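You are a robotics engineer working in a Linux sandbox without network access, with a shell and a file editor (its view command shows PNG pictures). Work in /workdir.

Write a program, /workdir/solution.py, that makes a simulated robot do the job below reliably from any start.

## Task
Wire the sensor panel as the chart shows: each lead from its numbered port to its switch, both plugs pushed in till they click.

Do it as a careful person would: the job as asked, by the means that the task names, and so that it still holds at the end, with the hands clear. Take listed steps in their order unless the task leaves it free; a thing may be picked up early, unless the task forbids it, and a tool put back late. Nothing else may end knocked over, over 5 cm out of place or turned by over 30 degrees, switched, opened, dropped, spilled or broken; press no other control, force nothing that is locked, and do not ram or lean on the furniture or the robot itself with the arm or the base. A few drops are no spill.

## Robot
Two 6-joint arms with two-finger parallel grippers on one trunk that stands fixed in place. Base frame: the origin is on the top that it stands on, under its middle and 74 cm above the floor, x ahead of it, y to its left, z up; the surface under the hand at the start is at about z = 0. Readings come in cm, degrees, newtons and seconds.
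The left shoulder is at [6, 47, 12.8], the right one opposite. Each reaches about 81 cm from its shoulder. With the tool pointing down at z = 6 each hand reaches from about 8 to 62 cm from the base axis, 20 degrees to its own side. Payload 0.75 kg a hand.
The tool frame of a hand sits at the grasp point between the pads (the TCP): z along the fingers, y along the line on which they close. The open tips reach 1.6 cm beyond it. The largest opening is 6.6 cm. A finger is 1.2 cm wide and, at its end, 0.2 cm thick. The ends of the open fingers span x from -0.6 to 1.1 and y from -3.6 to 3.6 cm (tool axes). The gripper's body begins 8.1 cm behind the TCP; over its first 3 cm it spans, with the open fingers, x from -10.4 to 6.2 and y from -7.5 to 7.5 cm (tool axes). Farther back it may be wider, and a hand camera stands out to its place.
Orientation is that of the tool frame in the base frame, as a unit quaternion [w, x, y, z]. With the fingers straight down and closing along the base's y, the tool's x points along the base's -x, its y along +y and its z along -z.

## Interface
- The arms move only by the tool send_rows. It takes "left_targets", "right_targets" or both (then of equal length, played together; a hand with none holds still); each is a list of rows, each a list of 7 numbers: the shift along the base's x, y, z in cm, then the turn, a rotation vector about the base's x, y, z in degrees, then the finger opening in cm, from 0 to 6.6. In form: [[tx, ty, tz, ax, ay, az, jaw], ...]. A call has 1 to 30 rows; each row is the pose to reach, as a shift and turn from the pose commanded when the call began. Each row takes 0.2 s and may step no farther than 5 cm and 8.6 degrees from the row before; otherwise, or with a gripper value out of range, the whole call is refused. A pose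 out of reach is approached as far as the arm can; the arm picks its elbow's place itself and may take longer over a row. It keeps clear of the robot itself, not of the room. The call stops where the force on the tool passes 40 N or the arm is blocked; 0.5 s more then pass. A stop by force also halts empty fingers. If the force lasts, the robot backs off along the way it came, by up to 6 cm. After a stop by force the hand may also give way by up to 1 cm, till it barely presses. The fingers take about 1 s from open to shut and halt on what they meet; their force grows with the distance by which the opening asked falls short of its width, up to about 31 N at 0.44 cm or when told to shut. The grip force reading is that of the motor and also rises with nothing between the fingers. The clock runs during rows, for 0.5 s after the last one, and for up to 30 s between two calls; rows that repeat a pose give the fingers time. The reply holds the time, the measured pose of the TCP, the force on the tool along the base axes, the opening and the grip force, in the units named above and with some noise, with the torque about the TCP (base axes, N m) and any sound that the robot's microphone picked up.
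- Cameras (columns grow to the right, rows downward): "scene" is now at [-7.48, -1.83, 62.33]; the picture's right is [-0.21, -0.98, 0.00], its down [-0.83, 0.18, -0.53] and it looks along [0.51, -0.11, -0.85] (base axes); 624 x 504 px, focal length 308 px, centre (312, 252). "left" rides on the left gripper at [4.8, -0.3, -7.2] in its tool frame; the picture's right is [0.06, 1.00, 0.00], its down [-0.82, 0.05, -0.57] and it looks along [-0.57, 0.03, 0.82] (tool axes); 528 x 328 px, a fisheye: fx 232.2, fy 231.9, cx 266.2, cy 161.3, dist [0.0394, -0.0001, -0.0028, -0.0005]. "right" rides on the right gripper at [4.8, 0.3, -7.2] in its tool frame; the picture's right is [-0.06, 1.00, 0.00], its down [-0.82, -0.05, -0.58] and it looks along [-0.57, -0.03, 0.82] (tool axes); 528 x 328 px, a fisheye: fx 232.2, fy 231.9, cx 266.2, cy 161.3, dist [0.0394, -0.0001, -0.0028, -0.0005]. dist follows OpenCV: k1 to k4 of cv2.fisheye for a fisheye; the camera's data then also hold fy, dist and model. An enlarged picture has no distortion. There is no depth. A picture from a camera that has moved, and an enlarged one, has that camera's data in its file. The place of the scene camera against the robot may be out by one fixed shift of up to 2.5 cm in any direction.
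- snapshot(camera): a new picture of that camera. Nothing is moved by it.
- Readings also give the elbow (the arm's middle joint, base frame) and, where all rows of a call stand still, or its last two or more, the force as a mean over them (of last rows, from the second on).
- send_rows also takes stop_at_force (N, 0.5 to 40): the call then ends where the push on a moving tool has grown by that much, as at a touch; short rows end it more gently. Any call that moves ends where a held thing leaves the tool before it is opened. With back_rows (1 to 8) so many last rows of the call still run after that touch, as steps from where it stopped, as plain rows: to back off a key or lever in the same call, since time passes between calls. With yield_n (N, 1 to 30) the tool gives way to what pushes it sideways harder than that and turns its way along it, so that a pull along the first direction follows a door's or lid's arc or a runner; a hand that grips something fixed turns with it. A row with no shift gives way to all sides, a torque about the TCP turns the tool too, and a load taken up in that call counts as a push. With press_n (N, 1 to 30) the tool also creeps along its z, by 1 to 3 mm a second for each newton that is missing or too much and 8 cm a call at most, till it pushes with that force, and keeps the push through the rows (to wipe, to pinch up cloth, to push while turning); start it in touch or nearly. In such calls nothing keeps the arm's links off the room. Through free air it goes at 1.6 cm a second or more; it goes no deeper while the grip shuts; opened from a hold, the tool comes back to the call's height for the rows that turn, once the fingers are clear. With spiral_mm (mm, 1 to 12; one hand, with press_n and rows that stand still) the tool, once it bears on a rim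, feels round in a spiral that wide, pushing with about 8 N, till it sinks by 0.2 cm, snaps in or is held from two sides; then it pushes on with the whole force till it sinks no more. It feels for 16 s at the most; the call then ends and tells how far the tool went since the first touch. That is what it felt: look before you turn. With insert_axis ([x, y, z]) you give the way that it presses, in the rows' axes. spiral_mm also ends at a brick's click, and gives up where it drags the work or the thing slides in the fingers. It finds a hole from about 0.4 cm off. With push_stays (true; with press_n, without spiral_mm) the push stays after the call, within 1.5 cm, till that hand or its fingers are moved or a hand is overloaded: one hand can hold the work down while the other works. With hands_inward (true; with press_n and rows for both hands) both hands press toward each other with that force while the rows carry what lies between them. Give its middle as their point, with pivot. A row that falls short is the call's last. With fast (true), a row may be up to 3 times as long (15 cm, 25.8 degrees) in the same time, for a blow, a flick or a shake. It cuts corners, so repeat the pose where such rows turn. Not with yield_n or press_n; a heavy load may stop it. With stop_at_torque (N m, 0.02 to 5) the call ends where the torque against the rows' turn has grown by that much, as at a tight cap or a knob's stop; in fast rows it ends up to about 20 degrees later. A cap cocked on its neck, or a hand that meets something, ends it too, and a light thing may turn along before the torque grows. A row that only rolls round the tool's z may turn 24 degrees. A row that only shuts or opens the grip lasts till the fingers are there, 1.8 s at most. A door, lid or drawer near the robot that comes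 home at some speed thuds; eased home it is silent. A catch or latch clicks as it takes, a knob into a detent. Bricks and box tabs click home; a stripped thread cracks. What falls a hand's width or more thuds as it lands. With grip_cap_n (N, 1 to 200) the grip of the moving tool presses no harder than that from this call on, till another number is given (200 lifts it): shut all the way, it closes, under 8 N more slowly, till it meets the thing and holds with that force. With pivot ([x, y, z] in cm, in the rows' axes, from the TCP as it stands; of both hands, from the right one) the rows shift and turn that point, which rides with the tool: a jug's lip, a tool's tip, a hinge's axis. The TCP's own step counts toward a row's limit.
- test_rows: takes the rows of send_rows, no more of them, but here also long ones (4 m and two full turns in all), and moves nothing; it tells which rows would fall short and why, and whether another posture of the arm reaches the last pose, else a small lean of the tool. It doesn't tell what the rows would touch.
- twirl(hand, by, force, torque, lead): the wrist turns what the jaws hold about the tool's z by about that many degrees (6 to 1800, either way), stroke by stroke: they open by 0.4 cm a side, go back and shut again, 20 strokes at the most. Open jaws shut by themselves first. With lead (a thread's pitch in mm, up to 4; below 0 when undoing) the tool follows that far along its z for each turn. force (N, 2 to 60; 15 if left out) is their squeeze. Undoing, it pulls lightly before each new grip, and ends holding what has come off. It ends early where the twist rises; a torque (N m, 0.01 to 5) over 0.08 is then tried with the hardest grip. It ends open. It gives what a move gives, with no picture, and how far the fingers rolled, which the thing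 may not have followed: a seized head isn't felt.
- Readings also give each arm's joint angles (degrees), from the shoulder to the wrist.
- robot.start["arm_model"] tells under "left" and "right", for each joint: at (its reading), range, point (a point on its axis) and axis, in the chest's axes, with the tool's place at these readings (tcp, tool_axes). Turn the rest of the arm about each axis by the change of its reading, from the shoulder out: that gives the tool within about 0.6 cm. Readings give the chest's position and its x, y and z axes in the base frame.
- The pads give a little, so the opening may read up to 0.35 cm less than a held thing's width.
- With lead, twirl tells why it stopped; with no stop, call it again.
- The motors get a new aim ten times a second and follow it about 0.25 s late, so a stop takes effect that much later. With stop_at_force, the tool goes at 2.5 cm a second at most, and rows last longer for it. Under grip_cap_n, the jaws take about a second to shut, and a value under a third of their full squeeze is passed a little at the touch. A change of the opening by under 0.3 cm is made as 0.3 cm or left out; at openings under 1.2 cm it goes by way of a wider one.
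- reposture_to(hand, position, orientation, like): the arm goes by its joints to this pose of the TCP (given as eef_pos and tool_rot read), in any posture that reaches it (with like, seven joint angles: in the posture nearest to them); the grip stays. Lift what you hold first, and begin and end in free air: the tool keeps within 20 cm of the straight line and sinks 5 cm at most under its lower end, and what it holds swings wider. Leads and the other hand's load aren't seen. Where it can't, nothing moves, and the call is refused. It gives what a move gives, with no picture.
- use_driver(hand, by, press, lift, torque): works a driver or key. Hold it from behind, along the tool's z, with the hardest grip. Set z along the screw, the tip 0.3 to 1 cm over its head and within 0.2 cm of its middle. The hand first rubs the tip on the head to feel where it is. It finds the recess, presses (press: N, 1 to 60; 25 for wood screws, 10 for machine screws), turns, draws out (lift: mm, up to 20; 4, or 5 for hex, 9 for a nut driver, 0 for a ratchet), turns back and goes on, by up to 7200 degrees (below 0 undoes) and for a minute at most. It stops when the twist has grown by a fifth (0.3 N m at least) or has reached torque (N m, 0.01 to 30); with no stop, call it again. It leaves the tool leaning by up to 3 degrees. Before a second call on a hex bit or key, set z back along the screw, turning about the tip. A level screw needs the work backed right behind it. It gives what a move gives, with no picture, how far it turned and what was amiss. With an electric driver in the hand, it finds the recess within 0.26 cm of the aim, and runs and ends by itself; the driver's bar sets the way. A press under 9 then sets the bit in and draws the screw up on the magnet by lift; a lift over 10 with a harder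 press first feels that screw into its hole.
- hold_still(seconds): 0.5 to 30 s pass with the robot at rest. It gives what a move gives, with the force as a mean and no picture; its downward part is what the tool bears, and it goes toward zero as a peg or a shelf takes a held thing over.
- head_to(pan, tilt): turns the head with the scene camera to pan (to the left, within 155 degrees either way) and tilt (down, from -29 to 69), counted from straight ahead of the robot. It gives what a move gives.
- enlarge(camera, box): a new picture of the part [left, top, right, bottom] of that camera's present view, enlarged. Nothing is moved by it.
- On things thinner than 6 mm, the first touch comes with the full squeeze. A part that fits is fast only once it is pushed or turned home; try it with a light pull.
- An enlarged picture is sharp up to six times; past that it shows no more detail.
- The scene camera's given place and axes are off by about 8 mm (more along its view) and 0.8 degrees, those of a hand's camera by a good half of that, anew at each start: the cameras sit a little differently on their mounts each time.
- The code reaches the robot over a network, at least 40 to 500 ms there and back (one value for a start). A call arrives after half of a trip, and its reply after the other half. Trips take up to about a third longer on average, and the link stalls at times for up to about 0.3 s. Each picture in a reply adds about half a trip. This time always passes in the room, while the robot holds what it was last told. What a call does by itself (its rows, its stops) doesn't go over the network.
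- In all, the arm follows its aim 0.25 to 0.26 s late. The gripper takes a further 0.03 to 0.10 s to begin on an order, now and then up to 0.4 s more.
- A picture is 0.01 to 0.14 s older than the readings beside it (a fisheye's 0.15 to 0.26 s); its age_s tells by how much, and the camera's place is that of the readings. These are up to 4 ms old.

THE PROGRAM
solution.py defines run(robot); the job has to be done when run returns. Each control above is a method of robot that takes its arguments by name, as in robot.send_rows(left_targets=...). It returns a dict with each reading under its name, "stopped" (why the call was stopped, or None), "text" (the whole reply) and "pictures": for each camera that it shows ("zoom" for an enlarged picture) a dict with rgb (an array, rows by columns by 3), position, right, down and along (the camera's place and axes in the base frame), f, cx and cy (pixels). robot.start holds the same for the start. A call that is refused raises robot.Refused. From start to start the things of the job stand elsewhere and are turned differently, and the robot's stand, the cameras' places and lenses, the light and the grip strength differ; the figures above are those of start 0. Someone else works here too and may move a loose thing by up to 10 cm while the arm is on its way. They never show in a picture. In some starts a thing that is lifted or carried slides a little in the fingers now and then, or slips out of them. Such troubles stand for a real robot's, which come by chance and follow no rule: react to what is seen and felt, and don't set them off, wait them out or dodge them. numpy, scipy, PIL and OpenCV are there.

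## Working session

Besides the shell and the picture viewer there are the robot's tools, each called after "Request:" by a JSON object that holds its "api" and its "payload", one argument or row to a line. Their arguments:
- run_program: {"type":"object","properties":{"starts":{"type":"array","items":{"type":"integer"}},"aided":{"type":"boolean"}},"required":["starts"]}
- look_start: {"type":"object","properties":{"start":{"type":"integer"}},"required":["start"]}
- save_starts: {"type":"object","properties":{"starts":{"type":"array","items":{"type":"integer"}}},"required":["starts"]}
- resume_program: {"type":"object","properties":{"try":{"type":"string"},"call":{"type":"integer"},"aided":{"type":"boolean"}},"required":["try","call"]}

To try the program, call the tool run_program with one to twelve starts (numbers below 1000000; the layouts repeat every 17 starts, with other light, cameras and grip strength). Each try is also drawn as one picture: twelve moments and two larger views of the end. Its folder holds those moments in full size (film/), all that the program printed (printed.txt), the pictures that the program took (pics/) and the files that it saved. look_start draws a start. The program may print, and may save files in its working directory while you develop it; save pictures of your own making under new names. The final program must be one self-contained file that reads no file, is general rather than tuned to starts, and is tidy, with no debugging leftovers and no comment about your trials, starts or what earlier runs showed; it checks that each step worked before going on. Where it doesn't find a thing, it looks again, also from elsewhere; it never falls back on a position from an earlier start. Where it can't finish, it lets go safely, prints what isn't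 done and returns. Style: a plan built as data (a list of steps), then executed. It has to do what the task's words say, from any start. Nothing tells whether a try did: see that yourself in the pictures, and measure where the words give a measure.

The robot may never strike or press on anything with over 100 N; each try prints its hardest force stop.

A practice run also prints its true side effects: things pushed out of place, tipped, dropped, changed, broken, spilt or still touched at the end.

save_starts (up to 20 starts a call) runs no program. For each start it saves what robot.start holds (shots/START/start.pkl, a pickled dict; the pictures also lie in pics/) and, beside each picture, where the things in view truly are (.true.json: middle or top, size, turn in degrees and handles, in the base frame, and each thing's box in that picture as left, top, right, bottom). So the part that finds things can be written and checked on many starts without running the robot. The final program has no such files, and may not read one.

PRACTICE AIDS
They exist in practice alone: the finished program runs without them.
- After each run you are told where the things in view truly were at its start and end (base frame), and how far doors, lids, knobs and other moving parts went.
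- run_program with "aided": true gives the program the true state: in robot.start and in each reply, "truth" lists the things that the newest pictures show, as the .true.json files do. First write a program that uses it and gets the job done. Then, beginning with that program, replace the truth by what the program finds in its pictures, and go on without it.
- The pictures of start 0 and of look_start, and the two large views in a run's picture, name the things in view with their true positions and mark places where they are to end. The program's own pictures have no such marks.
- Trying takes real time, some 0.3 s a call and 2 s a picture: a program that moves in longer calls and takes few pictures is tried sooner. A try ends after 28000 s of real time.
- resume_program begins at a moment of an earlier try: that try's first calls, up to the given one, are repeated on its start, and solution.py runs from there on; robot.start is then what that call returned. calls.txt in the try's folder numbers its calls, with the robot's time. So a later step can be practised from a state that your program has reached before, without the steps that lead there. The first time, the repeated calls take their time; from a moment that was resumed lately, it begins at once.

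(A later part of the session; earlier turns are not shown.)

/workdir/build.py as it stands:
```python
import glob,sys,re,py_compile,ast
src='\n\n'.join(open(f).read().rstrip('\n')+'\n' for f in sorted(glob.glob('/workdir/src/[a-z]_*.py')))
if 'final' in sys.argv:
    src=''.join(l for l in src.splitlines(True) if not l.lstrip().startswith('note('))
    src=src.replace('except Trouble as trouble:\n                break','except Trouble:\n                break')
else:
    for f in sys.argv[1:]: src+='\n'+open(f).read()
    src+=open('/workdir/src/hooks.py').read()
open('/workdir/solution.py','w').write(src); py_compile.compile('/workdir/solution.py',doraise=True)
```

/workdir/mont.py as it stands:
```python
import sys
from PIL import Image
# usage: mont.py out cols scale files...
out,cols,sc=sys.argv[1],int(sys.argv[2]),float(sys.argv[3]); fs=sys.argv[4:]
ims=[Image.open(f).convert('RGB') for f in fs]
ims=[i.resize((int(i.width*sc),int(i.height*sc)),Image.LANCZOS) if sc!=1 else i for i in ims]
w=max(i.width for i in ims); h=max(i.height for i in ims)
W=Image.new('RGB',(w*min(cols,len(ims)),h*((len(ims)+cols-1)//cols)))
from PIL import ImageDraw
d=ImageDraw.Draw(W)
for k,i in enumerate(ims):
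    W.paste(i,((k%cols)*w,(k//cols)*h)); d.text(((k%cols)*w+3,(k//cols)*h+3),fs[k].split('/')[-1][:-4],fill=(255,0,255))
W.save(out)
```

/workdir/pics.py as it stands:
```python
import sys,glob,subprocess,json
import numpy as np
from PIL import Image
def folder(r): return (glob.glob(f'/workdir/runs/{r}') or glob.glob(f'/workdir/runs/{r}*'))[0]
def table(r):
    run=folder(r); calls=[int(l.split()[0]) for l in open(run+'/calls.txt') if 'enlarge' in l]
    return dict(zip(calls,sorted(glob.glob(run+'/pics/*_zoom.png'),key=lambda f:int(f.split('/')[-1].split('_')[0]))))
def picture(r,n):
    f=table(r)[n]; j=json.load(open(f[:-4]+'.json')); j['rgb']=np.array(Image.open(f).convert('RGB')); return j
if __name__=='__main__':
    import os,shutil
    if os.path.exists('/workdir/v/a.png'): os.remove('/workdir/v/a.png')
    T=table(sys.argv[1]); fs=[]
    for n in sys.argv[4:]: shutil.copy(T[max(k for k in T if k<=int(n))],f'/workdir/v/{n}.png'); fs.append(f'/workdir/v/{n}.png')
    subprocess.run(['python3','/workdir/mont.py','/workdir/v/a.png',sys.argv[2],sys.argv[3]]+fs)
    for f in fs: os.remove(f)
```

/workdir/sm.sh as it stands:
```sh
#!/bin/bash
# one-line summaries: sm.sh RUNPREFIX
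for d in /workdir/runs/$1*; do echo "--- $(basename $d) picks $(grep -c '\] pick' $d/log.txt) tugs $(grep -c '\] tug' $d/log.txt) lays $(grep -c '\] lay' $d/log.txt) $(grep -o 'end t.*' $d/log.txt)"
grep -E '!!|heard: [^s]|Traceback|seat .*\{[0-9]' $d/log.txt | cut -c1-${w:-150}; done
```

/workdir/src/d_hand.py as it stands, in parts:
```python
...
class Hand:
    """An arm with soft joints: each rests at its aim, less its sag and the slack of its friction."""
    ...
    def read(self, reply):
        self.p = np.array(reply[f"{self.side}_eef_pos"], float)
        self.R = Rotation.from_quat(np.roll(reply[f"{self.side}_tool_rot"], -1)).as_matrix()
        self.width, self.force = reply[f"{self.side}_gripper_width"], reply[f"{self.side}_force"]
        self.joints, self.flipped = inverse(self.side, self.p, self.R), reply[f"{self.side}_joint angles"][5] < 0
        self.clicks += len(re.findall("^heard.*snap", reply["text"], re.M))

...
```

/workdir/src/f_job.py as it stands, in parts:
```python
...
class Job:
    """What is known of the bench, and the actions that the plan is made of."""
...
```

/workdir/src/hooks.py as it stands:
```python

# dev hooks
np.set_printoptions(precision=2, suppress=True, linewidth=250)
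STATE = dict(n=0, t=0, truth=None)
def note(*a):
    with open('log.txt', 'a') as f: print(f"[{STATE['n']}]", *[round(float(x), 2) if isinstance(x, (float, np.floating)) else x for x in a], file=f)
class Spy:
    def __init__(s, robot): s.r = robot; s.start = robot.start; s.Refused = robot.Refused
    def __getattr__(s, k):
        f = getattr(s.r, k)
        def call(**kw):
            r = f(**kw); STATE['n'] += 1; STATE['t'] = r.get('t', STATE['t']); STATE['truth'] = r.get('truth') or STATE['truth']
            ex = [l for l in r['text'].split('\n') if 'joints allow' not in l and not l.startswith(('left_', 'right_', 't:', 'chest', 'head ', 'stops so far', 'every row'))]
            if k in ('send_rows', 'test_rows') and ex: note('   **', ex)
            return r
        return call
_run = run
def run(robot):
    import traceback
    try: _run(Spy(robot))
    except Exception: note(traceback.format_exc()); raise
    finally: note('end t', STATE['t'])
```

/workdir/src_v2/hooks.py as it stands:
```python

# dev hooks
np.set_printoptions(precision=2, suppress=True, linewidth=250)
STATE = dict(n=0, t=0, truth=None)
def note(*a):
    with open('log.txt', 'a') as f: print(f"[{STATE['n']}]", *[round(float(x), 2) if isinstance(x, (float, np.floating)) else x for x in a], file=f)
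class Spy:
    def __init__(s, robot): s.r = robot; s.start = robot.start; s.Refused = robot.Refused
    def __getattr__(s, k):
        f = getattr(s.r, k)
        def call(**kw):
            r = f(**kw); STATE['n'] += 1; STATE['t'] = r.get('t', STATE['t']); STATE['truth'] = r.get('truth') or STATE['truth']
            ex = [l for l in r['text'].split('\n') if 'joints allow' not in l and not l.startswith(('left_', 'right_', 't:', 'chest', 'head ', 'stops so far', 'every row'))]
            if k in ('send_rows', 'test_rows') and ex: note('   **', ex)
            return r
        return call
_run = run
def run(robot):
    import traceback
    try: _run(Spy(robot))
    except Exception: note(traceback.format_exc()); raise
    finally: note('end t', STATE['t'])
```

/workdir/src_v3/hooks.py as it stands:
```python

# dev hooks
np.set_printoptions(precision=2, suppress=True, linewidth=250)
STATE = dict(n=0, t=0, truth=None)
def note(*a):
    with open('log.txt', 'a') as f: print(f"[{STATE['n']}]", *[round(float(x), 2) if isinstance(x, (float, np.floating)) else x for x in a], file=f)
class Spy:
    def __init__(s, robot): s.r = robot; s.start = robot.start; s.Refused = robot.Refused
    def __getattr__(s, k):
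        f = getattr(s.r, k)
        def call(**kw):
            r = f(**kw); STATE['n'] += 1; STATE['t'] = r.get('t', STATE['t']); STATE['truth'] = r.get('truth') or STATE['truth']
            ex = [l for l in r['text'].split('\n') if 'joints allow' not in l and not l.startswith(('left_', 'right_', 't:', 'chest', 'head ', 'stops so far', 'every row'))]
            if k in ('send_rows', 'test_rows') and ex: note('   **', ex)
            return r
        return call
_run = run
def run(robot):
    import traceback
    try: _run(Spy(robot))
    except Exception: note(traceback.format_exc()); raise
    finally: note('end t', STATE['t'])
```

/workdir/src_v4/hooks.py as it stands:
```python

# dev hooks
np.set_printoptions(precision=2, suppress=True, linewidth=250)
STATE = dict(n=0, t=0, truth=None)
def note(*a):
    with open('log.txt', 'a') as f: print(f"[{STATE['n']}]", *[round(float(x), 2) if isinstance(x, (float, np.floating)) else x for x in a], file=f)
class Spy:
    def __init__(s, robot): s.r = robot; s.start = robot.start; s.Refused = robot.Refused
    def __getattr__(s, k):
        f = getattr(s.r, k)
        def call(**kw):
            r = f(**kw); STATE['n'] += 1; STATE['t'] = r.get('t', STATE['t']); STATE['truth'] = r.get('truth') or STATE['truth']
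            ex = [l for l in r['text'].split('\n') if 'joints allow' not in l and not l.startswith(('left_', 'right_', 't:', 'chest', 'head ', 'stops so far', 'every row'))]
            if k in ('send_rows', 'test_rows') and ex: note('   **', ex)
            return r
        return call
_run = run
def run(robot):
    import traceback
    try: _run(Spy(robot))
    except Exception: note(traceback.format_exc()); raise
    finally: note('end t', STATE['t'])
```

```bash
cd /workdir && cat > /tmp/t16.py <<'EOF'
import glob,re
from collections import Counter,defaultdict
c=defaultdict(Counter)
for f in sorted(glob.glob('/workdir/runs/0[34][0-9]_*/log.txt')):
    for blk in re.split(r'\n(?=\[\d+\] == )',open(f).read()):
        if '] pick' not in blk: continue
        m=re.search(r'hold \[ *(\S+)',blk)
        if not m: continue
        v=float(m[1]); b=0 if v<.05 else .05 if v<.15 else .15 if v<.3 else .3 if v<.6 else .6 if v<1 else 1
        o='pop' if 'heard: pop' in blk else 'alone' if 'alone' in blk else 'came' if 'came up' in blk else 'other' if '!!' in blk else 'lay' if '] lay' in blk else 'ok'
        c[b][o]+=1
for b in sorted(c): print(b,dict(c[b]))
EOF
python3 /tmp/t16.py; ./sm.sh 040 | grep -e '---'; grep -B4 -A1 'has moved' runs/040_start49/log.txt | cut -c1-200
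```

```text
0 {'lay': 24, 'ok': 313, 'other': 10, 'alone': 31, 'pop': 3, 'came': 6}
0.05 {'ok': 46, 'lay': 6, 'other': 2, 'alone': 4}
0.15 {'ok': 31, 'lay': 3, 'pop': 1}
0.3 {'ok': 31, 'lay': 8, 'other': 3, 'came': 1, 'alone': 1}
0.6 {'ok': 24, 'pop': 1, 'other': 5, 'alone': 8, 'lay': 2}
1 {'ok': 2, 'alone': 1, 'pop': 1}
--- 040_start103 picks 23 tugs 5 lays 4 end t 1318.7
--- 040_start120 picks 12 tugs 1 lays 0 end t 906.6
--- 040_start150 picks 14 tugs 2 lays 1 end t 941.4
--- 040_start39 picks 11 tugs 3 lays 0 end t 865.9
--- 040_start42 picks 12 tugs 2 lays 2 end t 868.8
--- 040_start43 picks 13 tugs 1 lays 0 end t 836.4
--- 040_start45 picks 10 tugs 0 lays 0 end t 643.3
--- 040_start46 picks 11 tugs 0 lays 0 end t 744.1
--- 040_start47 picks 12 tugs 1 lays 0 end t 711.8
--- 040_start48 picks 18 tugs 3 lays 1 end t 1189.1
--- 040_start49 picks 14 tugs 5 lays 0 end t 1055.3
--- 040_start50 picks 11 tugs 2 lays 0 end t 798.4
[521]   seat 0:-0.03(0.00) 1:-0.01(0.02) 2:-0.09(0.02) 3:-0.05(-0.00) 5:-0.03(0.07) 6:-0.09(0.01) 7:-0.06(0.00) 8:-0.03(0.02) 9:-0.08(0.03) set()
[521] survey {'y': [(-3, 32, 22, 0.77)]}
[522] pick yellow left 0 28 8 0.8 gap 47.3
[526]    seen [-5.8  30.81  1.19] 178 0 1.0 0.57 shift [-1.01 -0.84  0.  ]
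[526] !! the yellow plug has moved
[529] == plug_in yellow 4 1
--
[575]   seat 0:-0.04(-0.00) 1:-0.01(0.02) 2:-0.09(0.02) 3:-0.05(-0.00) 5:-0.03(0.07) 6:-0.09(0.02) 7:-0.06(0.01) 8:-0.03(0.02) 9:-0.08(0.03) set()
[575] survey {'y': [(-3, 13, 10, 0.72)]}
[576] pick yellow left 0 28 0 0.0 gap 46.5
[579]    seen [-4.65 11.74  1.45] -155 0 1.0 0.57 shift [-0.87 -0.85  0.  ]
[579] !! the yellow plug has moved
[581] == plug_in yellow 4 3
[585] survey {'y': [(-2, 13, 4, 0.71)]}
[586] pick yellow left 0 28 0 6.0 gap 45.8
[589]    seen [-4.7  11.74  1.54] -155 0 1.0 0.53 shift [-1.65 -1.07  0.  ]
[589] !! the yellow plug has moved
[591] == plug_in yellow 4 4
```

```bash
cd /workdir && grep '\] pick\|\] tug\|\] lay\|\] insert\|!!\|heard: [^s]\|survey {' runs/040_start49/log.txt | tail -32 | cut -c1-150;  python3 pics.py 040_start49 3 0.7 483 515 526 569 579 583
```

```text
[310] pick blue right 0 28 0 5.3 gap 12.6
[316] !! another lead lies across the blue plug
[323] survey {'y': [(16, -26, -91, 0.99), (17, 21, 93, 0.99)], 'b': [(31, -27, -93, 0.83), (36, 20, 81, 0.72)]}
[330] tug blue [ 32.2 -20.2   0.7] 84 right 0 28 0 gap 11.8 to [ 30.98 -15.16   2.64]
[355] survey {'y': [(16, -26, -92, 0.99), (17, 21, 93, 0.99)], 'b': [(31, -22, -89, 0.99), (36, 25, 83, 0.98)]}
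[356] pick blue right 0 28 0 6.0 gap 12.9
[367] insert blue 8 right 0
[418] survey {'y': [(19, 21, 75, 0.99)], 'b': [(33, -11, 20, 0.98)]}
[419] pick blue right 0 28 0 1.8 gap 11.3
[430] insert blue 6 right 0
[462] survey {'y': [(19, 21, 75, 0.99)]}
[463] pick yellow left 0 28 0 0.0 gap 25.3
[474] insert yellow 0 left 0
[521] survey {'y': [(-3, 32, 22, 0.77)]}
[522] pick yellow left 0 28 8 0.8 gap 47.3
[526] !! the yellow plug has moved
[535] survey {'y': [(-3, 32, 22, 0.77)]}
[551] tug yellow [ 1.4 31.6  0.7] -4 left 20 35 8 gap 42.4 to [ 8.7  14.76  2.72]
[575] survey {'y': [(-3, 13, 10, 0.72)]}
[576] pick yellow left 0 28 0 0.0 gap 46.5
[579] !! the yellow plug has moved
[585] survey {'y': [(-2, 13, 4, 0.71)]}
[586] pick yellow left 0 28 0 6.0 gap 45.8
[589] !! the yellow plug has moved
[593] survey {'y': [(-2, 13, 4, 0.7)]}
[606] tug yellow [ 4.36 16.04  0.7 ] -164 left 0 28 0 gap 39.5 to [13.15  7.04  2.64]
[629] survey {'y': [(1, 6, -162, 0.94)]}
[635] tug yellow [7.  8.  0.7] -161 left 0 28 0 gap 36.9 to [17.15 -0.95  2.64]
[660] survey {'y': [(9, -6, -134, 1.0)]}
[671] pick yellow right -10 35 0 0.9 gap 34.8
[683] insert yellow 4 right 0
[716] survey {}
```

View /workdir/v/a.png

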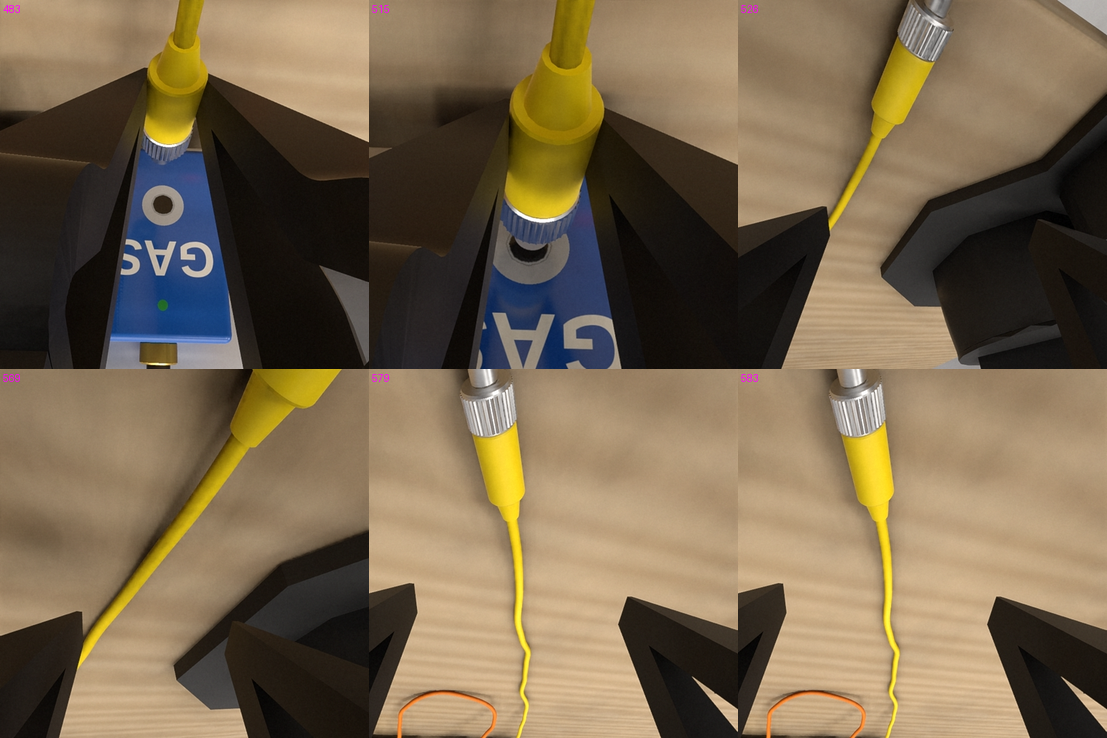

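```bash
cd /workdir && cat > /tmp/t17.py <<'EOF'
import glob,re,numpy as np,cv2
ys=np.array([0,8,16.5,19.9,23.3,30.1,33.5,42,49.5,57]); out=[]
for f in sorted(glob.glob('/workdir/runs/0[34][0-9]_*/log.txt')):
    log=open(f).read(); m=re.search(r"wiring (\{.*\}) \[(.*)\] (\S+)",log)
    if not m: continue
    f0=np.array(m[2].split(),float); seen=set(); blks=re.split(r'\n(?=\[\d+\] == )',log)
    for b,nx in zip(blks,blks[1:]):
        m=re.search(r'insert (\w+) (\d) (\w+)',b)
        if not m or m[1] in seen or 'snap' not in b: continue
        seen.add(m[1]); s=eval(re.search(r'survey (\{.*\})',nx)[1]).get(m[1][0])
        y=f0[1]-ys[int(m[2])]; sg=1 if m[3]=='left' else -1
        sp=np.array([max(18,f0[0]-18),y-30*sg])-[6,47*sg]; top=np.array([6,47*sg])+np.clip(np.linalg.norm(sp),38,57)*sp/np.linalg.norm(sp)
        out.append((f.split('/')[-2],m[1],m[2],m[3],top.round(),None if not s else (np.array(s[0][:2])-top)*[1,sg]))
d=np.array([o[-1] for o in out if o[-1] is not None]); print(len(out),len(d)); print(np.percentile(d,[1,5,25,50,75,95,99],axis=0).round())
for o in out:
    if o[-1] is None or np.linalg.norm(o[-1]-np.median(d,0))>15: print(*o[:-1],None if o[-1] is None else o[-1].round())
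EOF
python3 /tmp/t17.py
```

```text
225 220
[[-19. -10.]
 [-11.  -4.]
 [ -2.   7.]
 [  0.  10.]
 [  2.  14.]
 [  5.  20.]
 [  9.  25.]]
031_start15 green 3 left [20. -8.] None
031_start16 orange 1 left [24. -7.] [-7. -3.]
032_start15 orange 1 left [23. -7.] [-14.  -4.]
032_start16 yellow 4 right [18.  9.] [-17.   2.]
033_start19 orange 1 left [17. -9.] [-5. -5.]
033_start20 purple 9 right [21.  0.] [-6. -7.]
033_start23 orange 1 left [22. -4.] None
033_start24 orange 1 left [19. -8.] [-8. -6.]
035_start18 purple 5 left [19. -8.] [-19.  -4.]
035_start18 green 3 left [21. -8.] [-19.  -3.]
035_start27 green 7 right [26.  6.] [-10. -10.]
035_start30 orange 1 left [23. -7.] None
035_start31 green 7 right [18.  9.] [10. 67.]
035_start32 orange 1 left [25. -7.] [-7. -5.]
035_start32 yellow 0 left [27. -4.] [-19.  -0.]
036_start30 yellow 0 left [25. -6.] None
036_start35 orange 1 left [25. -7.] [-7. -5.]
036_start35 green 7 right [22.  8.] [-9. -6.]
036_start41 yellow 0 left [21. -8.] [-18.   2.]
036_start43 purple 9 right [18. -2.] None
036_start43 yellow 0 left [18. -5.] [-14.  -4.]
040_start103 orange 1 left [25. -7.] [-18.   1.]
040_start150 green 7 right [18.  8.] [-5. -8.]
040_start150 orange 1 left [16. -9.] [  4. -12.]
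040_start39 green 3 left [22. -8.] [-22.   2.]
040_start46 orange 1 left [24. -7.] [ -6. -13.]
040_start49 green 7 right [23.  7.] [ -1. -11.]
040_start49 yellow 0 left [25. -4.] [-28.  36.]
```

```bash
cd /workdir && cat > dev/swing.py <<'EOF'
_sweep=Hand.sweep
def sweep(self,path):
    _sweep(self,path)
    if self.p[2]>40:
        note("TOP",self.p)
        for i in range(14):
            r=self.robot.snapshot(camera="scene")
            if i==0 and not STATE.get('shown'): STATE['shown']=1; note("TRUTH",str(r.get('truth'))[:700])
            note("SW",r['t'],[t.get('middle') for t in r.get('truth',[]) if 'plug' in t['name'] and COL[0] in t['name']])
            if i in (6,10): self.robot.hold_still(seconds=2)
Hand.sweep=sweep
COL=['']
_insert=Job.insert
def insert(self,hand,colour,*a,**k):
    COL[0]=colour; return _insert(self,hand,colour,*a,**k)
Job.insert=insert
EOF
python3 build.py dev/swing.py; python3 - <<'EOF'
import glob,json
f=sorted(glob.glob('/workdir/shots/*/pics/*scene*.true.json'))[0]; print(str(json.load(open(f)))[:600])
EOF
```

```text
{'time_s': 0.0, 'things': [{'name': 'orange lead', 'centre': [31.7, 1.1, 0.4], 'corners': [[30.9, 22.8, 0.7], [32.0, -20.6, 0.7], [32.0, -20.6, 0.7], [30.9, 22.8, 0.7]], 'top_z': 0.7, 'box': [167, 239, 349, 277]}, {'name': 'orange plug', 'centre': [31.0, 25.5, 0.7], 'size': [1.5, 1.5, 5.8], 'yaw': 3.0, 'tilt': 91, 'foot_top_z': [-0.2, 1.6], 'box': [140, 274, 168, 283]}, {'name': 'orange plug', 'centre': [31.8, -23.3, 0.7], 'size': [1.5, 1.5, 5.8], 'yaw': 173.0, 'tilt': 91, 'foot_top_z': [-0.2, 1.6], 'box': [348, 234, 372, 242]}, {'name': 'green lead', 'centre': [33.5, -15.9, 0.4], 'corners': [
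```

```bash
cd /workdir && cat > dev/swing.py <<'EOF'
_sweep=Hand.sweep
def things(r):
    t=r.get('truth') or []
    if isinstance(t,dict): t=t.get('things') or sum([v.get('things',[]) if isinstance(v,dict) else v for v in t.values() if isinstance(v,(dict,list))],[])
    return t
def sweep(self,path):
    _sweep(self,path)
    if self.p[2]>40:
        note("TOP",self.p)
        for i in range(18):
            r=self.robot.snapshot(camera="scene")
            try: note("SW",r.get('t'),[t.get('centre') for t in things(r) if 'plug' in t['name'] and COL[0] in t['name']])
            except Exception as e: note("SW?",str(r.get('truth'))[:300])
            if i in (5,11): self.robot.hold_still(seconds=3)
Hand.sweep=sweep
COL=['']
_insert=Job.insert
def insert(self,hand,colour,*a,**k):
    COL[0]=colour; return _insert(self,hand,colour,*a,**k)
Job.insert=insert
EOF
python3 build.py dev/swing.py
```

```text
(no output)
```

Request:
{"api": "run_program", "payload": {
  "starts": [49,18,48,32],
  "aided": true
}}

```text
start 49: the program ran to its end; ended at 1620 s after 1176 calls; force stops 0; side effects: none; picture: runs/041_start49/film.png
truly, at the start (base frame, cm): orange lead middle [35.2, 10.2, 0.5]; orange plug middle [38.1, 34.1, 0.7], turned -17.0 degrees; orange plug middle [37.5, -14.1, 0.7], turned -169.0 degrees; green lead middle [43.7, 11.2, 0.3]; green plug middle [45.9, 35.6, 0.7], turned 172.0 degrees; green plug middle [41.7, -13.2, 0.7], turned -1.0 degrees; yellow lead middle [18.7, -3.0, 0.3]; yellow plug middle [20.6, 21.4, 0.7], turned -1.0 degrees; yellow plug middle [16.6, -27.4, 0.7], turned 172.0 degrees; purple lead middle [38.9, -12.2, 0.3]; purple plug middle [41.0, 12.2, 0.7], turned -2.0 degrees; purple plug middle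 [36.7, -36.6, 0.7], turned 172.0 degrees; blue lead middle [35.5, -4.1, 0.3]; blue plug middle [41.3, 19.5, 0.7], turned 156.0 degrees; blue plug middle [31.7, -28.2, 0.7], turned -7.0 degrees; wiring chart middle [67.0, -1.1, 17.3], turned -82.0 degrees
truly, at the end (base frame, cm): orange lead middle [30.0, 13.5, 2.5]; orange plug middle [42.8, 17.0, 5.0], turned 86.0 degrees; orange plug middle [42.8, 8.5, 5.0], turned -83.0 degrees; green lead middle [30.9, -5.1, 2.4]; green plug middle [42.8, 5.1, 5.0], turned -91.0 degrees; green plug middle [42.7, -17.0, 5.0], turned -89.0 degrees; yellow lead middle [31.7, 13.9, 3.9]; yellow plug middle [42.8, 25.0, 4.9], turned -91.0 degrees; yellow plug middle [42.8, 1.7, 5.0], turned -92.0 degrees; purple lead middle [31.4, -18.9, 2.8]; purple plug middle [42.8, -5.1, 5.0], turned -89.0 degrees; purple plug middle [42.7, -32.0, 5.0], turned 91.0 degrees; blue lead middle [30.3, -17.4, 2.7]; blue plug middle [42.8, -8.5, 5.0], turned -90.0 degrees; blue plug middle [42.8, -24.5, 5.0], turned -96.0 degrees
plug_in: another lead lies across the purple plug
plug_in: another lead lies across the purple plug
plug_in: another lead lies across the purple plug
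plug_in: another lead came up with the blue plug
plug_in: another lead lies across the yellow plug
plug_in: another lead lies across the yellow plug
plug_in: the yellow plug is out of reach
plug_in: another lead lies across the yellow plug
All leads are plugged in as the chart shows.

start 18: the program ran to its end; ended at 918 s after 677 calls; force stops 0; side effects: none; picture: runs/041_start18/film.png
truly, at the start (base frame, cm): orange lead middle [42.1, -2.7, 0.5]; orange plug middle [40.0, 21.7, 0.7], turned -172.0 degrees; orange plug middle [42.9, -27.2, 0.7], turned 8.0 degrees; green lead middle [38.5, 15.7, 0.3]; green plug middle [39.9, 40.2, 0.7], turned 174.0 degrees; green plug middle [38.0, -8.8, 0.7], turned 1.0 degrees; yellow lead middle [16.8, 5.7, 0.3]; yellow plug middle [15.5, 30.2, 0.7], turned 6.0 degrees; yellow plug middle [17.9, -18.8, 0.7], turned 179.0 degrees; purple lead middle [41.4, 7.2, 0.3]; purple plug middle [37.9, 31.4, 0.7], turned 4.0 degrees; purple plug middle [43.6, -17.1, 0.7], turned 179.0 degrees; blue lead middle [30.1, -3.5, 0.3]; blue plug middle [25.3, 20.5, 0.7], turned -172.0 degrees; blue plug middle [35.1, -27.5, 0.7], turned 15.0 degrees; wiring chart middle [63.1, 14.7, 17.3], turned -93.0 degrees
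truly, at the end (base frame, cm): orange lead middle [30.2, 18.3, 2.5]; orange plug middle [42.8, 22.0, 5.0], turned 89.0 degrees; orange plug middle [42.8, 13.5, 5.0], turned 86.0 degrees; green lead middle [31.2, -0.4, 2.2]; green plug middle [42.8, 10.1, 5.0], turned 85.0 degrees; green plug middle [42.8, -12.0, 5.0], turned 104.0 degrees; yellow lead middle [31.0, 18.9, 3.0]; yellow plug middle [42.8, 30.0, 5.0], turned -87.0 degrees; yellow plug middle [42.8, 6.7, 5.0], turned -88.0 degrees; purple lead middle [31.8, -13.2, 2.2]; purple plug middle [42.8, -0.1, 5.0], turned 91.0 degrees; purple plug middle [42.8, -27.0, 5.0], turned 90.0 degrees; blue lead middle [33.6, -9.7, 3.1]; blue plug middle [42.8, -3.5, 5.0], turned -91.0 degrees; blue plug middle [42.8, -19.5, 5.0], turned 90.0 degrees
plug_in: the fingers missed the orange cord
plug_in: another lead lies across the blue plug
plug_in: another lead lies across the yellow plug
plug_in: another lead lies across the yellow plug
All leads are plugged in as the chart shows.

start 48: the program ran to its end; ended at 1163 s after 757 calls; force stops 0; side effects: none; picture: runs/041_start48/film.png
truly, at the start (base frame, cm): orange lead middle [19.8, 1.3, 0.3]; orange plug middle [19.6, 25.8, 0.7], turned 4.0 degrees; orange plug middle [19.8, -23.2, 0.7], turned 177.0 degrees; green lead middle [29.7, -13.4, 0.4]; green plug middle [27.8, 10.9, 0.7], turned 180.0 degrees; green plug middle [31.8, -37.7, 0.7], turned 6.0 degrees; yellow lead middle [8.6, -10.0, 0.3]; yellow plug middle [6.0, 14.3, 0.7], turned 9.0 degrees; yellow plug middle [11.0, -34.4, 0.7], turned -178.0 degrees; purple lead middle [29.7, 1.5, 0.3]; purple plug middle [29.9, 26.0, 0.7], turned 2.0 degrees; purple plug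 middle [28.9, -22.9, 0.7], turned 175.0 degrees; blue lead middle [15.8, -7.0, 0.3]; blue plug middle [15.1, 17.5, 0.7], turned 178.0 degrees; blue plug middle [16.8, -31.5, 0.7], turned 5.0 degrees; wiring chart middle [55.9, -0.5, 17.3], turned -78.0 degrees
truly, at the end (base frame, cm): orange lead middle [19.9, 8.4, 2.6]; orange plug middle [32.8, 12.0, 5.0], turned -93.0 degrees; orange plug middle [32.8, 3.5, 5.0], turned -88.0 degrees; green lead middle [21.0, -10.1, 2.2]; green plug middle [32.8, -22.0, 5.0], turned 79.0 degrees; green plug middle [32.8, 0.1, 5.0], turned 94.0 degrees; yellow lead middle [20.9, 9.3, 3.1]; yellow plug middle [32.8, 20.0, 5.0], turned 92.0 degrees; yellow plug middle [32.8, -3.3, 5.0], turned -90.0 degrees; purple lead middle [21.5, -23.9, 2.9]; purple plug middle [32.7, -37.0, 5.0], turned -88.0 degrees; purple plug middle [32.8, -10.1, 5.0], turned 91.0 degrees; blue lead middle [20.1, -22.1, 3.1]; blue plug middle [32.7, -29.5, 5.0], turned 87.0 degrees; blue plug middle [32.8, -13.5, 5.1], turned 92.0 degrees
plug_in: another lead lies across the green plug
plug_in: stopped in row 3 (right hand): the held thing left the tool; the commanded pose is now the measured one
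plug_in: another lead lies across the purple plug
All leads are plugged in as the chart shows.

start 32: the program ran to its end; ended at 1088 s after 876 calls; force stops 2, the hardest at 41 N; side effects: none; picture: runs/041_start32/film.png
truly, at the start (base frame, cm): orange lead middle [35.2, 10.2, 0.5]; orange plug middle [38.1, 34.1, 0.7], turned -17.0 degrees; orange plug middle [37.5, -14.1, 0.7], turned -169.0 degrees; green lead middle [43.7, 11.2, 0.3]; green plug middle [45.9, 35.6, 0.7], turned 172.0 degrees; green plug middle [41.7, -13.2, 0.7], turned -1.0 degrees; yellow lead middle [18.7, -3.0, 0.3]; yellow plug middle [20.6, 21.4, 0.7], turned -1.0 degrees; yellow plug middle [16.6, -27.4, 0.7], turned 172.0 degrees; purple lead middle [38.9, -12.2, 0.3]; purple plug middle [41.0, 12.2, 0.7], turned -2.0 degrees; purple plug middle [36.7, -36.6, 0.7], turned 172.0 degrees; blue lead middle [35.5, -4.1, 0.3]; blue plug middle [41.3, 19.5, 0.7], turned 156.0 degrees; blue plug middle [31.7, -28.2, 0.7], turned -7.0 degrees; wiring chart middle [67.0, -1.1, 17.3], turned -82.0 degrees
truly, at the end (base frame, cm): orange lead middle [29.8, 13.5, 2.6]; orange plug middle [42.8, 17.0, 5.0], turned -92.0 degrees; orange plug middle [42.8, 8.5, 5.0], turned -90.0 degrees; green lead middle [30.9, -5.4, 2.3]; green plug middle [42.8, 5.1, 5.0], turned -90.0 degrees; green plug middle [42.8, -17.0, 5.0], turned -91.0 degrees; yellow lead middle [31.2, 14.8, 2.9]; yellow plug middle [42.8, 25.0, 5.0], turned 90.0 degrees; yellow plug middle [42.8, 1.7, 5.0], turned 89.0 degrees; purple lead middle [31.7, -19.9, 2.9]; purple plug middle [42.8, -5.1, 5.0], turned -90.0 degrees; purple plug middle [42.7, -32.0, 5.0], turned 101.0 degrees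; blue lead middle [30.2, -15.9, 2.4]; blue plug middle [42.8, -8.5, 5.0], turned -86.0 degrees; blue plug middle [42.7, -24.6, 5.0], turned -89.0 degrees
plug_in: another lead came up with the blue plug
let_go: stopped in row 5 (right hand): the force on the tool passed its limit at 41 N (the readings are from after the stop); the commanded pose is now the measured one
let_go: stopped in row 4 (right hand): the force on the tool passed its limit at 41 N (the readings are from after the stop); the commanded pose is now the measured one
The purple plug has come out of its socket.
plug_in: another lead lies across the blue plug
plug_in: another lead lies across the yellow plug
plug_in: another lead lies across the yellow plug
The purple plug isn't home in its socket.
All leads are plugged in as the chart shows.
```

```bash
cd /workdir; cat > /tmp/t18.py <<'EOF'
import glob,re,numpy as np
np.set_printoptions(precision=0,suppress=True,linewidth=250)
for f in sorted(glob.glob('/workdir/runs/041_*/log.txt')):
    log=open(f).read()
    for blk in log.split('TOP')[1:]:
        top=blk.split('\n')[0]; P=[]
        for m in list(re.finditer(r'SW (\S+) (\[.*\])',blk))[:18]:
            ps=[p for p in eval(m[2]) if p and p[2]<40]; P.append(ps[0] if ps else [np.nan]*3)
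        P=np.array(P); s=re.search(r'survey (\{.*\})',blk)
        print(f.split('/')[-2][4:],top,*[f"{np.nanmean(P[k:k+6],0)}±{np.nanmax(P[k:k+6],0)-np.nanmin(P[k:k+6],0)}" for k in (0,6,12)])
EOF
python3 /tmp/t18.py 2>&1 | grep -v Warn; grep -m8 SW runs/041_start18/log.txt
```

```text
start18  [25.63 -7.21 52.4 ] [25. -5.  5.]±[11.  4.  0.] [25. -5.  5.]±[8. 3. 0.] [25. -5.  5.]±[6. 2. 0.]
start18  [20.92 -8.4  52.76] [20. -9.  4.]±[ 5. 14.  1.] [21. -8.  4.]±[ 4. 11.  0.] [21. -9.  4.]±[2. 7. 0.]
start18  [22.89  8.21 52.2 ] [23. 10.  5.]±[11. 22.  2.] [22. 10.  5.]±[ 7. 15.  1.] [22. 10.  5.]±[ 6. 11.  1.]
start18  [20.33 -8.42 52.86] [ 21. -10.   5.]±[10. 12.  1.] [20. -9.  5.]±[7. 8. 0.] [20. -9.  5.]±[5. 6. 0.]
start18  [26.45 -0.21 52.47] [26.  1.  4.]±[1. 1. 0.] [26.  1.  4.]±[0. 0. 0.] [26.  1.  4.]±[0. 0. 0.]
start32  [24.05  7.63 52.01] [23.  5.  5.]±[13. 10.  1.] [24.  6.  5.]±[10.  7.  0.] [23.  5.  5.]±[7. 5. 0.]
start32  [26.57  0.17 52.64] [25. -3.  5.]±[12. 10.  1.] [26. -2.  5.]±[7. 7. 0.] [26. -2.  5.]±[5. 5. 0.]
start32  [24.66 -7.71 52.31] [25. -6.  4.]±[4. 9. 0.] [24. -5.  4.]±[2. 6. 0.] [24. -5.  4.]±[2. 4. 0.]
start32  [25.76  6.24 52.97] [25.  4.  6.]±[ 2. 14.  1.] [25.  5.  6.]±[2. 9. 0.] [25.  5.  6.]±[2. 6. 0.]
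start32  [26.97 -6.67 51.34] [27.  7.  4.]±[0. 0. 0.] [27.  7.  4.]±[0. 0. 0.] [27.  7.  4.]±[0. 0. 0.]
start48  [18.26  7.97 51.92] [18.  7.  4.]±[ 9. 16.  1.] [20.  6.  5.]±[21.  5.  1.] [18.  6.  5.]±[23.  7.  2.]
start48  [17.67 -8.5  52.47] [ 18. -10.   4.]±[2. 9. 0.] [ 17. -10.   4.]±[1. 6. 0.] [ 18. -10.   5.]±[0. 3. 0.]
start48  [17.14 -9.31 52.81] [18. -8.  4.]±[5. 6. 0.] [17. -8.  4.]±[4. 4. 0.] [17. -8.  4.]±[1. 1. 0.]
start48  [17.67 -0.18 52.57] [17. -3.  4.]±[2. 1. 0.] [17. -2.  5.]±[0. 0. 0.] [17. -2.  5.]±[0. 0. 0.]
start48  [18.14 -9.49 52.27] [18. -9.  4.]±[6. 6. 0.] [19. -8.  4.]±[3. 3. 0.] [19. -8.  4.]±[0. 0. 0.]
start49  [24.27  7.32 51.95] [24.  7.  5.]±[16. 15.  1.] [22.  5.  5.]±[8. 9. 0.] [23.  6.  5.]±[6. 7. 0.]
start49  [26.7  -0.34 52.67] [26. -3.  5.]±[6. 7. 0.] [26. -3.  5.]±[4. 6. 0.] [26. -2.  5.]±[3. 4. 0.]
start49  [24.85 -7.63 52.16] [24. -6.  4.]±[ 6. 10.  0.] [24. -5.  4.]±[4. 6. 0.] [25. -4.  4.]±[3. 5. 0.]
start49  [26.75  6.31 53.02] [27.  5.  5.]±[3. 5. 0.] [27.  6.  5.]±[0. 0. 0.] [27.  6.  5.]±[0. 0. 0.]
start49  [20.58  8.56 52.82] [21.  8.  6.]±[ 6. 17.  1.] [20.  7.  5.]±[ 4. 13.  1.] [20.  5.  5.]±[ 3. 10.  0.]
[98] SW None [[25.8, -9.2, 52.4], [29.7, -7.0, 4.8]]
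[99] SW None [[25.8, -9.2, 52.4], [30.3, -5.7, 4.8]]
[100] SW None [[25.8, -9.2, 52.4], [25.5, -3.8, 4.6]]
[101] SW None [[25.8, -9.2, 52.4], [20.3, -3.3, 5.0]]
[102] SW None [[25.8, -9.2, 52.4], [19.1, -4.7, 5.1]]
[103] SW None [[25.8, -9.2, 52.4], [23.7, -6.5, 4.6]]
[105] SW None [[25.8, -9.2, 52.4], [22.7, -6.0, 4.7]]
[106] SW None [[25.8, -9.2, 52.4], [26.5, -6.7, 4.6]]
```

```bash
cd /workdir && sed -i "s#0\[34\]\[0-9\]_\*#'+sys.argv[1]+'#; s#^import glob#import sys,glob#; s#>15: print#>float(sys.argv[2]): print#" /tmp/t17.py && python3 /tmp/t17.py '041*' 0; ./sm.sh 041 | grep -e '---'; grep '\] pick\|\] tug\|\] lay\|\] insert\|!!\|heard: [^s]\|survey {\|crossed' runs/041_start49/log.txt | sed -n 12,200p | cut -c1-130
```

```text
20 20
[[-18. -14.]
 [ -7. -10.]
 [ -1.   8.]
 [  0.   9.]
 [  3.  12.]
 [  6.  15.]
 [  9.  23.]]
041_start18 orange 1 left [24. -7.] [ 5. 12.]
041_start18 purple 5 left [19. -8.] [-1.  3.]
041_start18 green 7 right [22.  8.] [3. 8.]
041_start18 blue 6 left [19. -9.] [6. 5.]
041_start18 yellow 0 left [25. -1.] [ 1. 15.]
041_start32 green 7 right [24.  7.] [5. 9.]
041_start32 purple 9 right [27. -1.] [-1. 13.]
041_start32 orange 1 left [25. -7.] [-6.  8.]
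041_start32 blue 8 right [26.  6.] [ 1. 12.]
041_start32 yellow 0 left [27. -4.] [0. 9.]
041_start48 green 7 right [18.  6.] [ 10. -10.]
041_start48 purple 9 right [18. -9.] [0. 8.]
041_start48 orange 1 left [16. -9.] [-1.  9.]
041_start48 blue 8 right [18. -2.] [-3. 14.]
041_start48 yellow 0 left [17. -9.] [2. 8.]
041_start49 green 7 right [23.  7.] [ -1. -15.]
041_start49 purple 9 right [25. -1.] [ 1. 10.]
041_start49 orange 1 left [24. -7.] [ 0. 11.]
041_start49 blue 8 right [25.  7.] [ 3. 13.]
041_start49 yellow 4 right [19.  8.] [-20.  24.]
--- 041_start18 picks 13 tugs 3 lays 0 end t 915.5
--- 041_start32 picks 16 tugs 4 lays 0 end t 1085.1
--- 041_start48 picks 13 tugs 3 lays 0 end t 1157.9
--- 041_start49 picks 26 tugs 8 lays 8 end t 1616.3
[131]    crossed [0. 0. 0.]
[131] lay [25.4  21.4   2.37] 75
[140] survey {'o': [(39, 33, 68, 0.97), (33, -13, -83, 0.81)], 'y': [(17, -24, -96, 0.99), (23, 22, 85, 0.96)], 'g': [(25, 22, 88,
[141] pick green left 0 28 0 4.7 gap 18.8
[147]    crossed [0.   0.   0.66]
[152]    crossed [0. 0. 0.]
[152] insert green 3 left 0
[181] survey {'o': [(39, 33, 68, 0.97), (33, -13, -79, 0.91)], 'y': [(23, 22, 84, 0.99), (17, -24, -94, 0.99)], 'b': [(31, -27, -8
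[182] pick purple right 10 28 8 2.1 gap 7.5
[188]    crossed [0. 0. 0.]
[193]    crossed [0. 0. 0.]
[193] insert purple 9 right 0
[244] survey {'o': [(39, 33, 69, 0.98), (33, -13, -77, 0.92)], 'y': [(15, -24, -96, 0.99), (23, 22, 83, 0.99)], 'b': [(31, -27, -8
[245] pick purple right 0 28 0 5.2 gap 17.7
[251]    crossed [6.72 7.   7.82]
[251] !! another lead lies across the purple plug
[257] survey {'o': [(39, 33, 69, 0.98), (33, -13, -78, 0.92)], 'y': [(23, 22, 83, 0.99), (15, -24, -96, 0.99)], 'b': [(31, -27, -8
[268] tug purple [ 22.35 -14.1    0.7 ] 38 right 0 28 0 gap 21.8 to [ 18.87 -17.1    2.64]
[290] survey {'o': [(39, 33, 69, 0.98), (33, -13, -78, 0.94)], 'y': [(23, 22, 83, 1.0), (14, -24, -106, 0.99)], 'b': [(31, -27, -8
[291] pick purple right 0 22 0 4.8 gap 25.2
[297]    crossed [0.   4.97 0.  ]
[297] !! another lead lies across the purple plug
[305] survey {'o': [(39, 33, 69, 0.97), (33, -13, -78, 0.95)], 'y': [(14, -24, -106, 1.0), (23, 22, 83, 0.99)], 'b': [(31, -27, -8
[306] pick purple right 0 22 0 10.2 gap 25.3
[312]    crossed [0.   4.96 0.  ]
[312] !! another lead lies across the purple plug
[318] survey {'o': [(39, 33, 67, 0.97), (33, -13, -79, 0.94)], 'y': [(14, -24, -106, 1.0), (23, 22, 81, 0.99)], 'b': [(31, -27, -8
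[327] tug purple [ 15.1 -28.2   0.7] -66 right 0 28 0 gap 29.1 to [ 26.94 -36.85   2.64]
[349] survey {'o': [(39, 33, 69, 0.97), (33, -13, -78, 0.95)], 'y': [(23, 22, 83, 0.99), (14, -24, -105, 0.99)], 'b': [(31, -27, -
[350] pick purple right 10 22 0 5.6 gap 28.0
[361]    crossed [0. 0. 0.]
[361] insert purple 5 right 0
[393] survey {'o': [(39, 33, 69, 0.97), (33, -13, -78, 0.92)], 'y': [(14, -24, -98, 1.0), (23, 22, 81, 0.99)], 'b': [(37, 20, 78, 
[394] pick orange left -20 35 -8 2.8 gap 5.2
[400]    crossed [0. 0. 0.]
[406]    crossed [0. 0. 0.]
[406] insert orange 1 left 0
[456] survey {'o': [(24, 4, -27, 0.99)], 'y': [(14, -24, -99, 0.99), (24, 22, 74, 0.84)], 'b': [(31, -26, -81, 0.93), (36, 20, 66,
[457] pick orange left 0 28 0 0.0 gap 19.9
[463]    crossed [0. 0. 0.]
[468]    crossed [0. 0. 0.]
[468] insert orange 2 left 0
[501] survey {'y': [(14, -24, -99, 1.0), (24, 22, 73, 0.99)], 'b': [(31, -26, -81, 0.93), (36, 20, 63, 0.74)]}
[502] pick blue right 0 28 0 3.3 gap 12.9
[508]    crossed [2. 0. 0.]
[513]    crossed [4.69 0.   0.  ]
[513] !! another lead came up with the blue plug
[524] survey {'y': [(14, -24, -98, 0.99), (24, 22, 74, 0.99)], 'b': [(30, -26, -83, 0.88), (36, 20, 75, 0.84)]}
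[538] tug blue [ 29.43 -20.91   0.7 ] -83 right 0 28 0 gap 14.7 to [ 28.98 -16.84   2.64]
[560] survey {'y': [(14, -24, -99, 0.99), (24, 22, 73, 0.99)], 'b': [(29, -22, -80, 0.99), (36, 24, 70, 0.99)]}
[561] pick blue right 0 28 0 6.6 gap 15.2
[567]    crossed [0. 0. 0.]
[572]    crossed [0. 0. 0.]
[572] insert blue 8 right 0
[622] survey {'y': [(14, -24, -99, 1.0), (24, 22, 73, 0.99)], 'b': [(28, -6, 72, 0.99)]}
[623] pick blue right 0 28 0 0.1 gap 15.8
[629]    crossed [0. 0. 0.]
[634]    crossed [0. 0. 0.]
[634] insert blue 6 right 0
[661] survey {'y': [(14, -24, -99, 0.99), (24, 22, 73, 0.99)]}
[662] pick yellow left 0 28 0 0.7 gap 19.6
[668]    crossed [0. 0. 3.]
[668] !! another lead lies across the yellow plug
[675] survey {'y': [(14, -24, -98, 0.99), (24, 22, 73, 0.99)]}
[676] pick yellow right 10 28 -8 1.5 gap 30.0
[682]    crossed [0. 2. 0.]
[687]    crossed [0. 0. 0.]
[687] insert yellow 4 right 0
[737] survey {'y': [(-1, -16, -148, 1.0)]}
[738] pick yellow right 0 28 0 0.0 gap 44.8
[745]    crossed [0.   0.75 0.  ]
[750]    crossed [0. 0. 0.]
[750] lay [17.28 -5.89  1.73] -135
[764] survey {'y': [(11, -6, 97, 0.99)]}
[765] pick yellow right 0 22 0 0.4 gap 33.0
[771]    crossed [0.   0.93 4.68]
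[771] !! another lead lies across the yellow plug
[778] survey {'y': [(11, -6, 97, 0.99)]}
[783] tug yellow [ 12.5  -12.45   0.7 ] 109 right 0 28 0 gap 31.6 to [ 17.05 -23.15   2.64]
[809] survey {'y': [(13, -17, 134, 0.97)]}
[810] pick yellow right 0 28 0 0.0 gap 30.6
[816]    crossed [0.   2.46 0.  ]
[821]    crossed [0. 0. 0.]
[821] lay [17.47 -8.47  1.63] -135
[835] survey {'y': [(6, -9, 151, 1.0)]}
[836] pick yellow right 0 28 0 0.0 gap 38.4
[842]    crossed [0. 0. 0.]
[847]    crossed [0. 0. 0.]
[847] lay [17.29 -5.74  1.6 ] -135
[859] survey {'y': [(10, -9, -150, 1.0)]}
[860] pick yellow right 0 28 0 0.0 gap 33.7
[867]    crossed [0.   0.18 0.  ]
[872]    crossed [0. 0. 0.]
[872] lay [17.3  -5.83  1.74] -135
[886] survey {'y': [(12, -8, -146, 1.0)]}
[891] survey {'y': [(12, -8, -146, 1.0)]}
[896] survey {'y': [(12, -8, -146, 1.0)]}
[897] pick yellow right 0 28 0 0.0 gap 32.3
[904]    crossed [0.   0.38 0.  ]
[909]    crossed [0. 0. 0.]
[909] lay [17.35 -5.82  1.79] -135
[921] survey {'y': [(11, -9, -148, 1.0)]}
[922] pick yellow right 0 28 0 0.0 gap 32.9
[929]    crossed [0.   0.41 0.  ]
[934]    crossed [0. 0. 0.]
[934] lay [17.34 -5.83  1.65] -135
[946] survey {'y': [(12, -8, -144, 1.0)]}
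[955] tug yellow [17.92 -3.88  0.7 ] 41 right 0 28 0 gap 26.1 to [ 18.88 -25.1    2.64]
[980] survey {'y': [(20, -26, -170, 0.99)]}
[981] pick yellow right 0 28 0 0.0 gap 23.8
[988]    crossed [0.   0.06 0.  ]
[993]    crossed [0. 0. 0.]
[993] lay [17.32 -8.8   1.83] -135
[1005] survey {'y': [(21, -31, -122, 0.99)]}
[1006] pick yellow right 10 28 -8 1.4 gap 22.9
[1019] !! the yellow plug is out of reach
[1026] survey {'y': [(38, -27, -94, 0.88)]}
[1041] tug yellow [ 38.  -21.8   0.7] -90 right 10 12 15 gap 6.1 to [ 28.74 -17.12   2.74]
[1068] survey {'y': [(28, -23, -94, 0.8)]}
[1069] pick yellow right 0 28 0 6.2 gap 15.9
[1075]    crossed [10.  3.  4.]
[1075] !! another lead lies across the yellow plug
[1082] survey {'y': [(28, -23, -94, 0.79)]}
[1103] tug yellow [23.96 -9.64  0.7 ] 158 right 0 28 0 gap 20.1 to [17.15  4.94  2.64]
[1132] survey {'y': [(20, -9, -102, 0.99)]}
[1137] survey {'y': [(20, -9, -102, 0.99)]}
[1138] pick yellow left 0 28 0 0.0 gap 24.1
[1149]    crossed [0. 0. 0.]
[1149] insert yellow 0 left 0
[1176] survey {}
```

```bash
cd /workdir && sed -n '/\[860\]/,/\[886\]/p' runs/041_start49/log.txt | cut -c1-150; python3 pics.py 041_start49 3 0.7 733 750 760 855 872 882
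```

```text
[860] pick yellow right 0 28 0 0.0 gap 33.7
[864]    seen [  9.75 -10.07   0.46] -148 -6 1.0 0.81 shift [ 0.52 -0.28 -0.  ]
[866]    place [-0.09 -0.22 -0.01] [-0.12 -0.05 -0.03] sag [ 0.07 -0.91  0.46  0.49 -1.92 -0.35]
[867]    seen [ 9.5  -9.96  0.46] -148 -6 0.75
[867]    crossed [0.   0.18 0.  ]
[867]    hold [ 0.01 -1.3   2.7 ]
[868]    place [0.   0.13 0.12] [ 0.14 -0.11  0.26] sag [ 0.02 -0.92  0.63  0.56 -2.01 -0.32]
[869]    down [-0.04 -0.01  0.11] z 1.63
[870]    shut 1.29 [-0.04 -0.06  0.02]
[872]    held [-0.94 -0.07  1.66] [-0.89 -0.    0.46] 0.7 w 1.29
[872]    crossed [0. 0. 0.]
[872] lay [17.3  -5.83  1.74] -135
[877] == plug_in yellow 4 0
[886]   seat 1:-0.11(-0.01) 2:-0.11(0.00) 3:-0.10(0.01) 4:-0.08(-0.00) 5:-0.09(-0.00) 6:-0.11(-0.01) 7:-0.05(-0.02) 8:-0.02(-0.03) 9:-0.05(-0.03) set(
```

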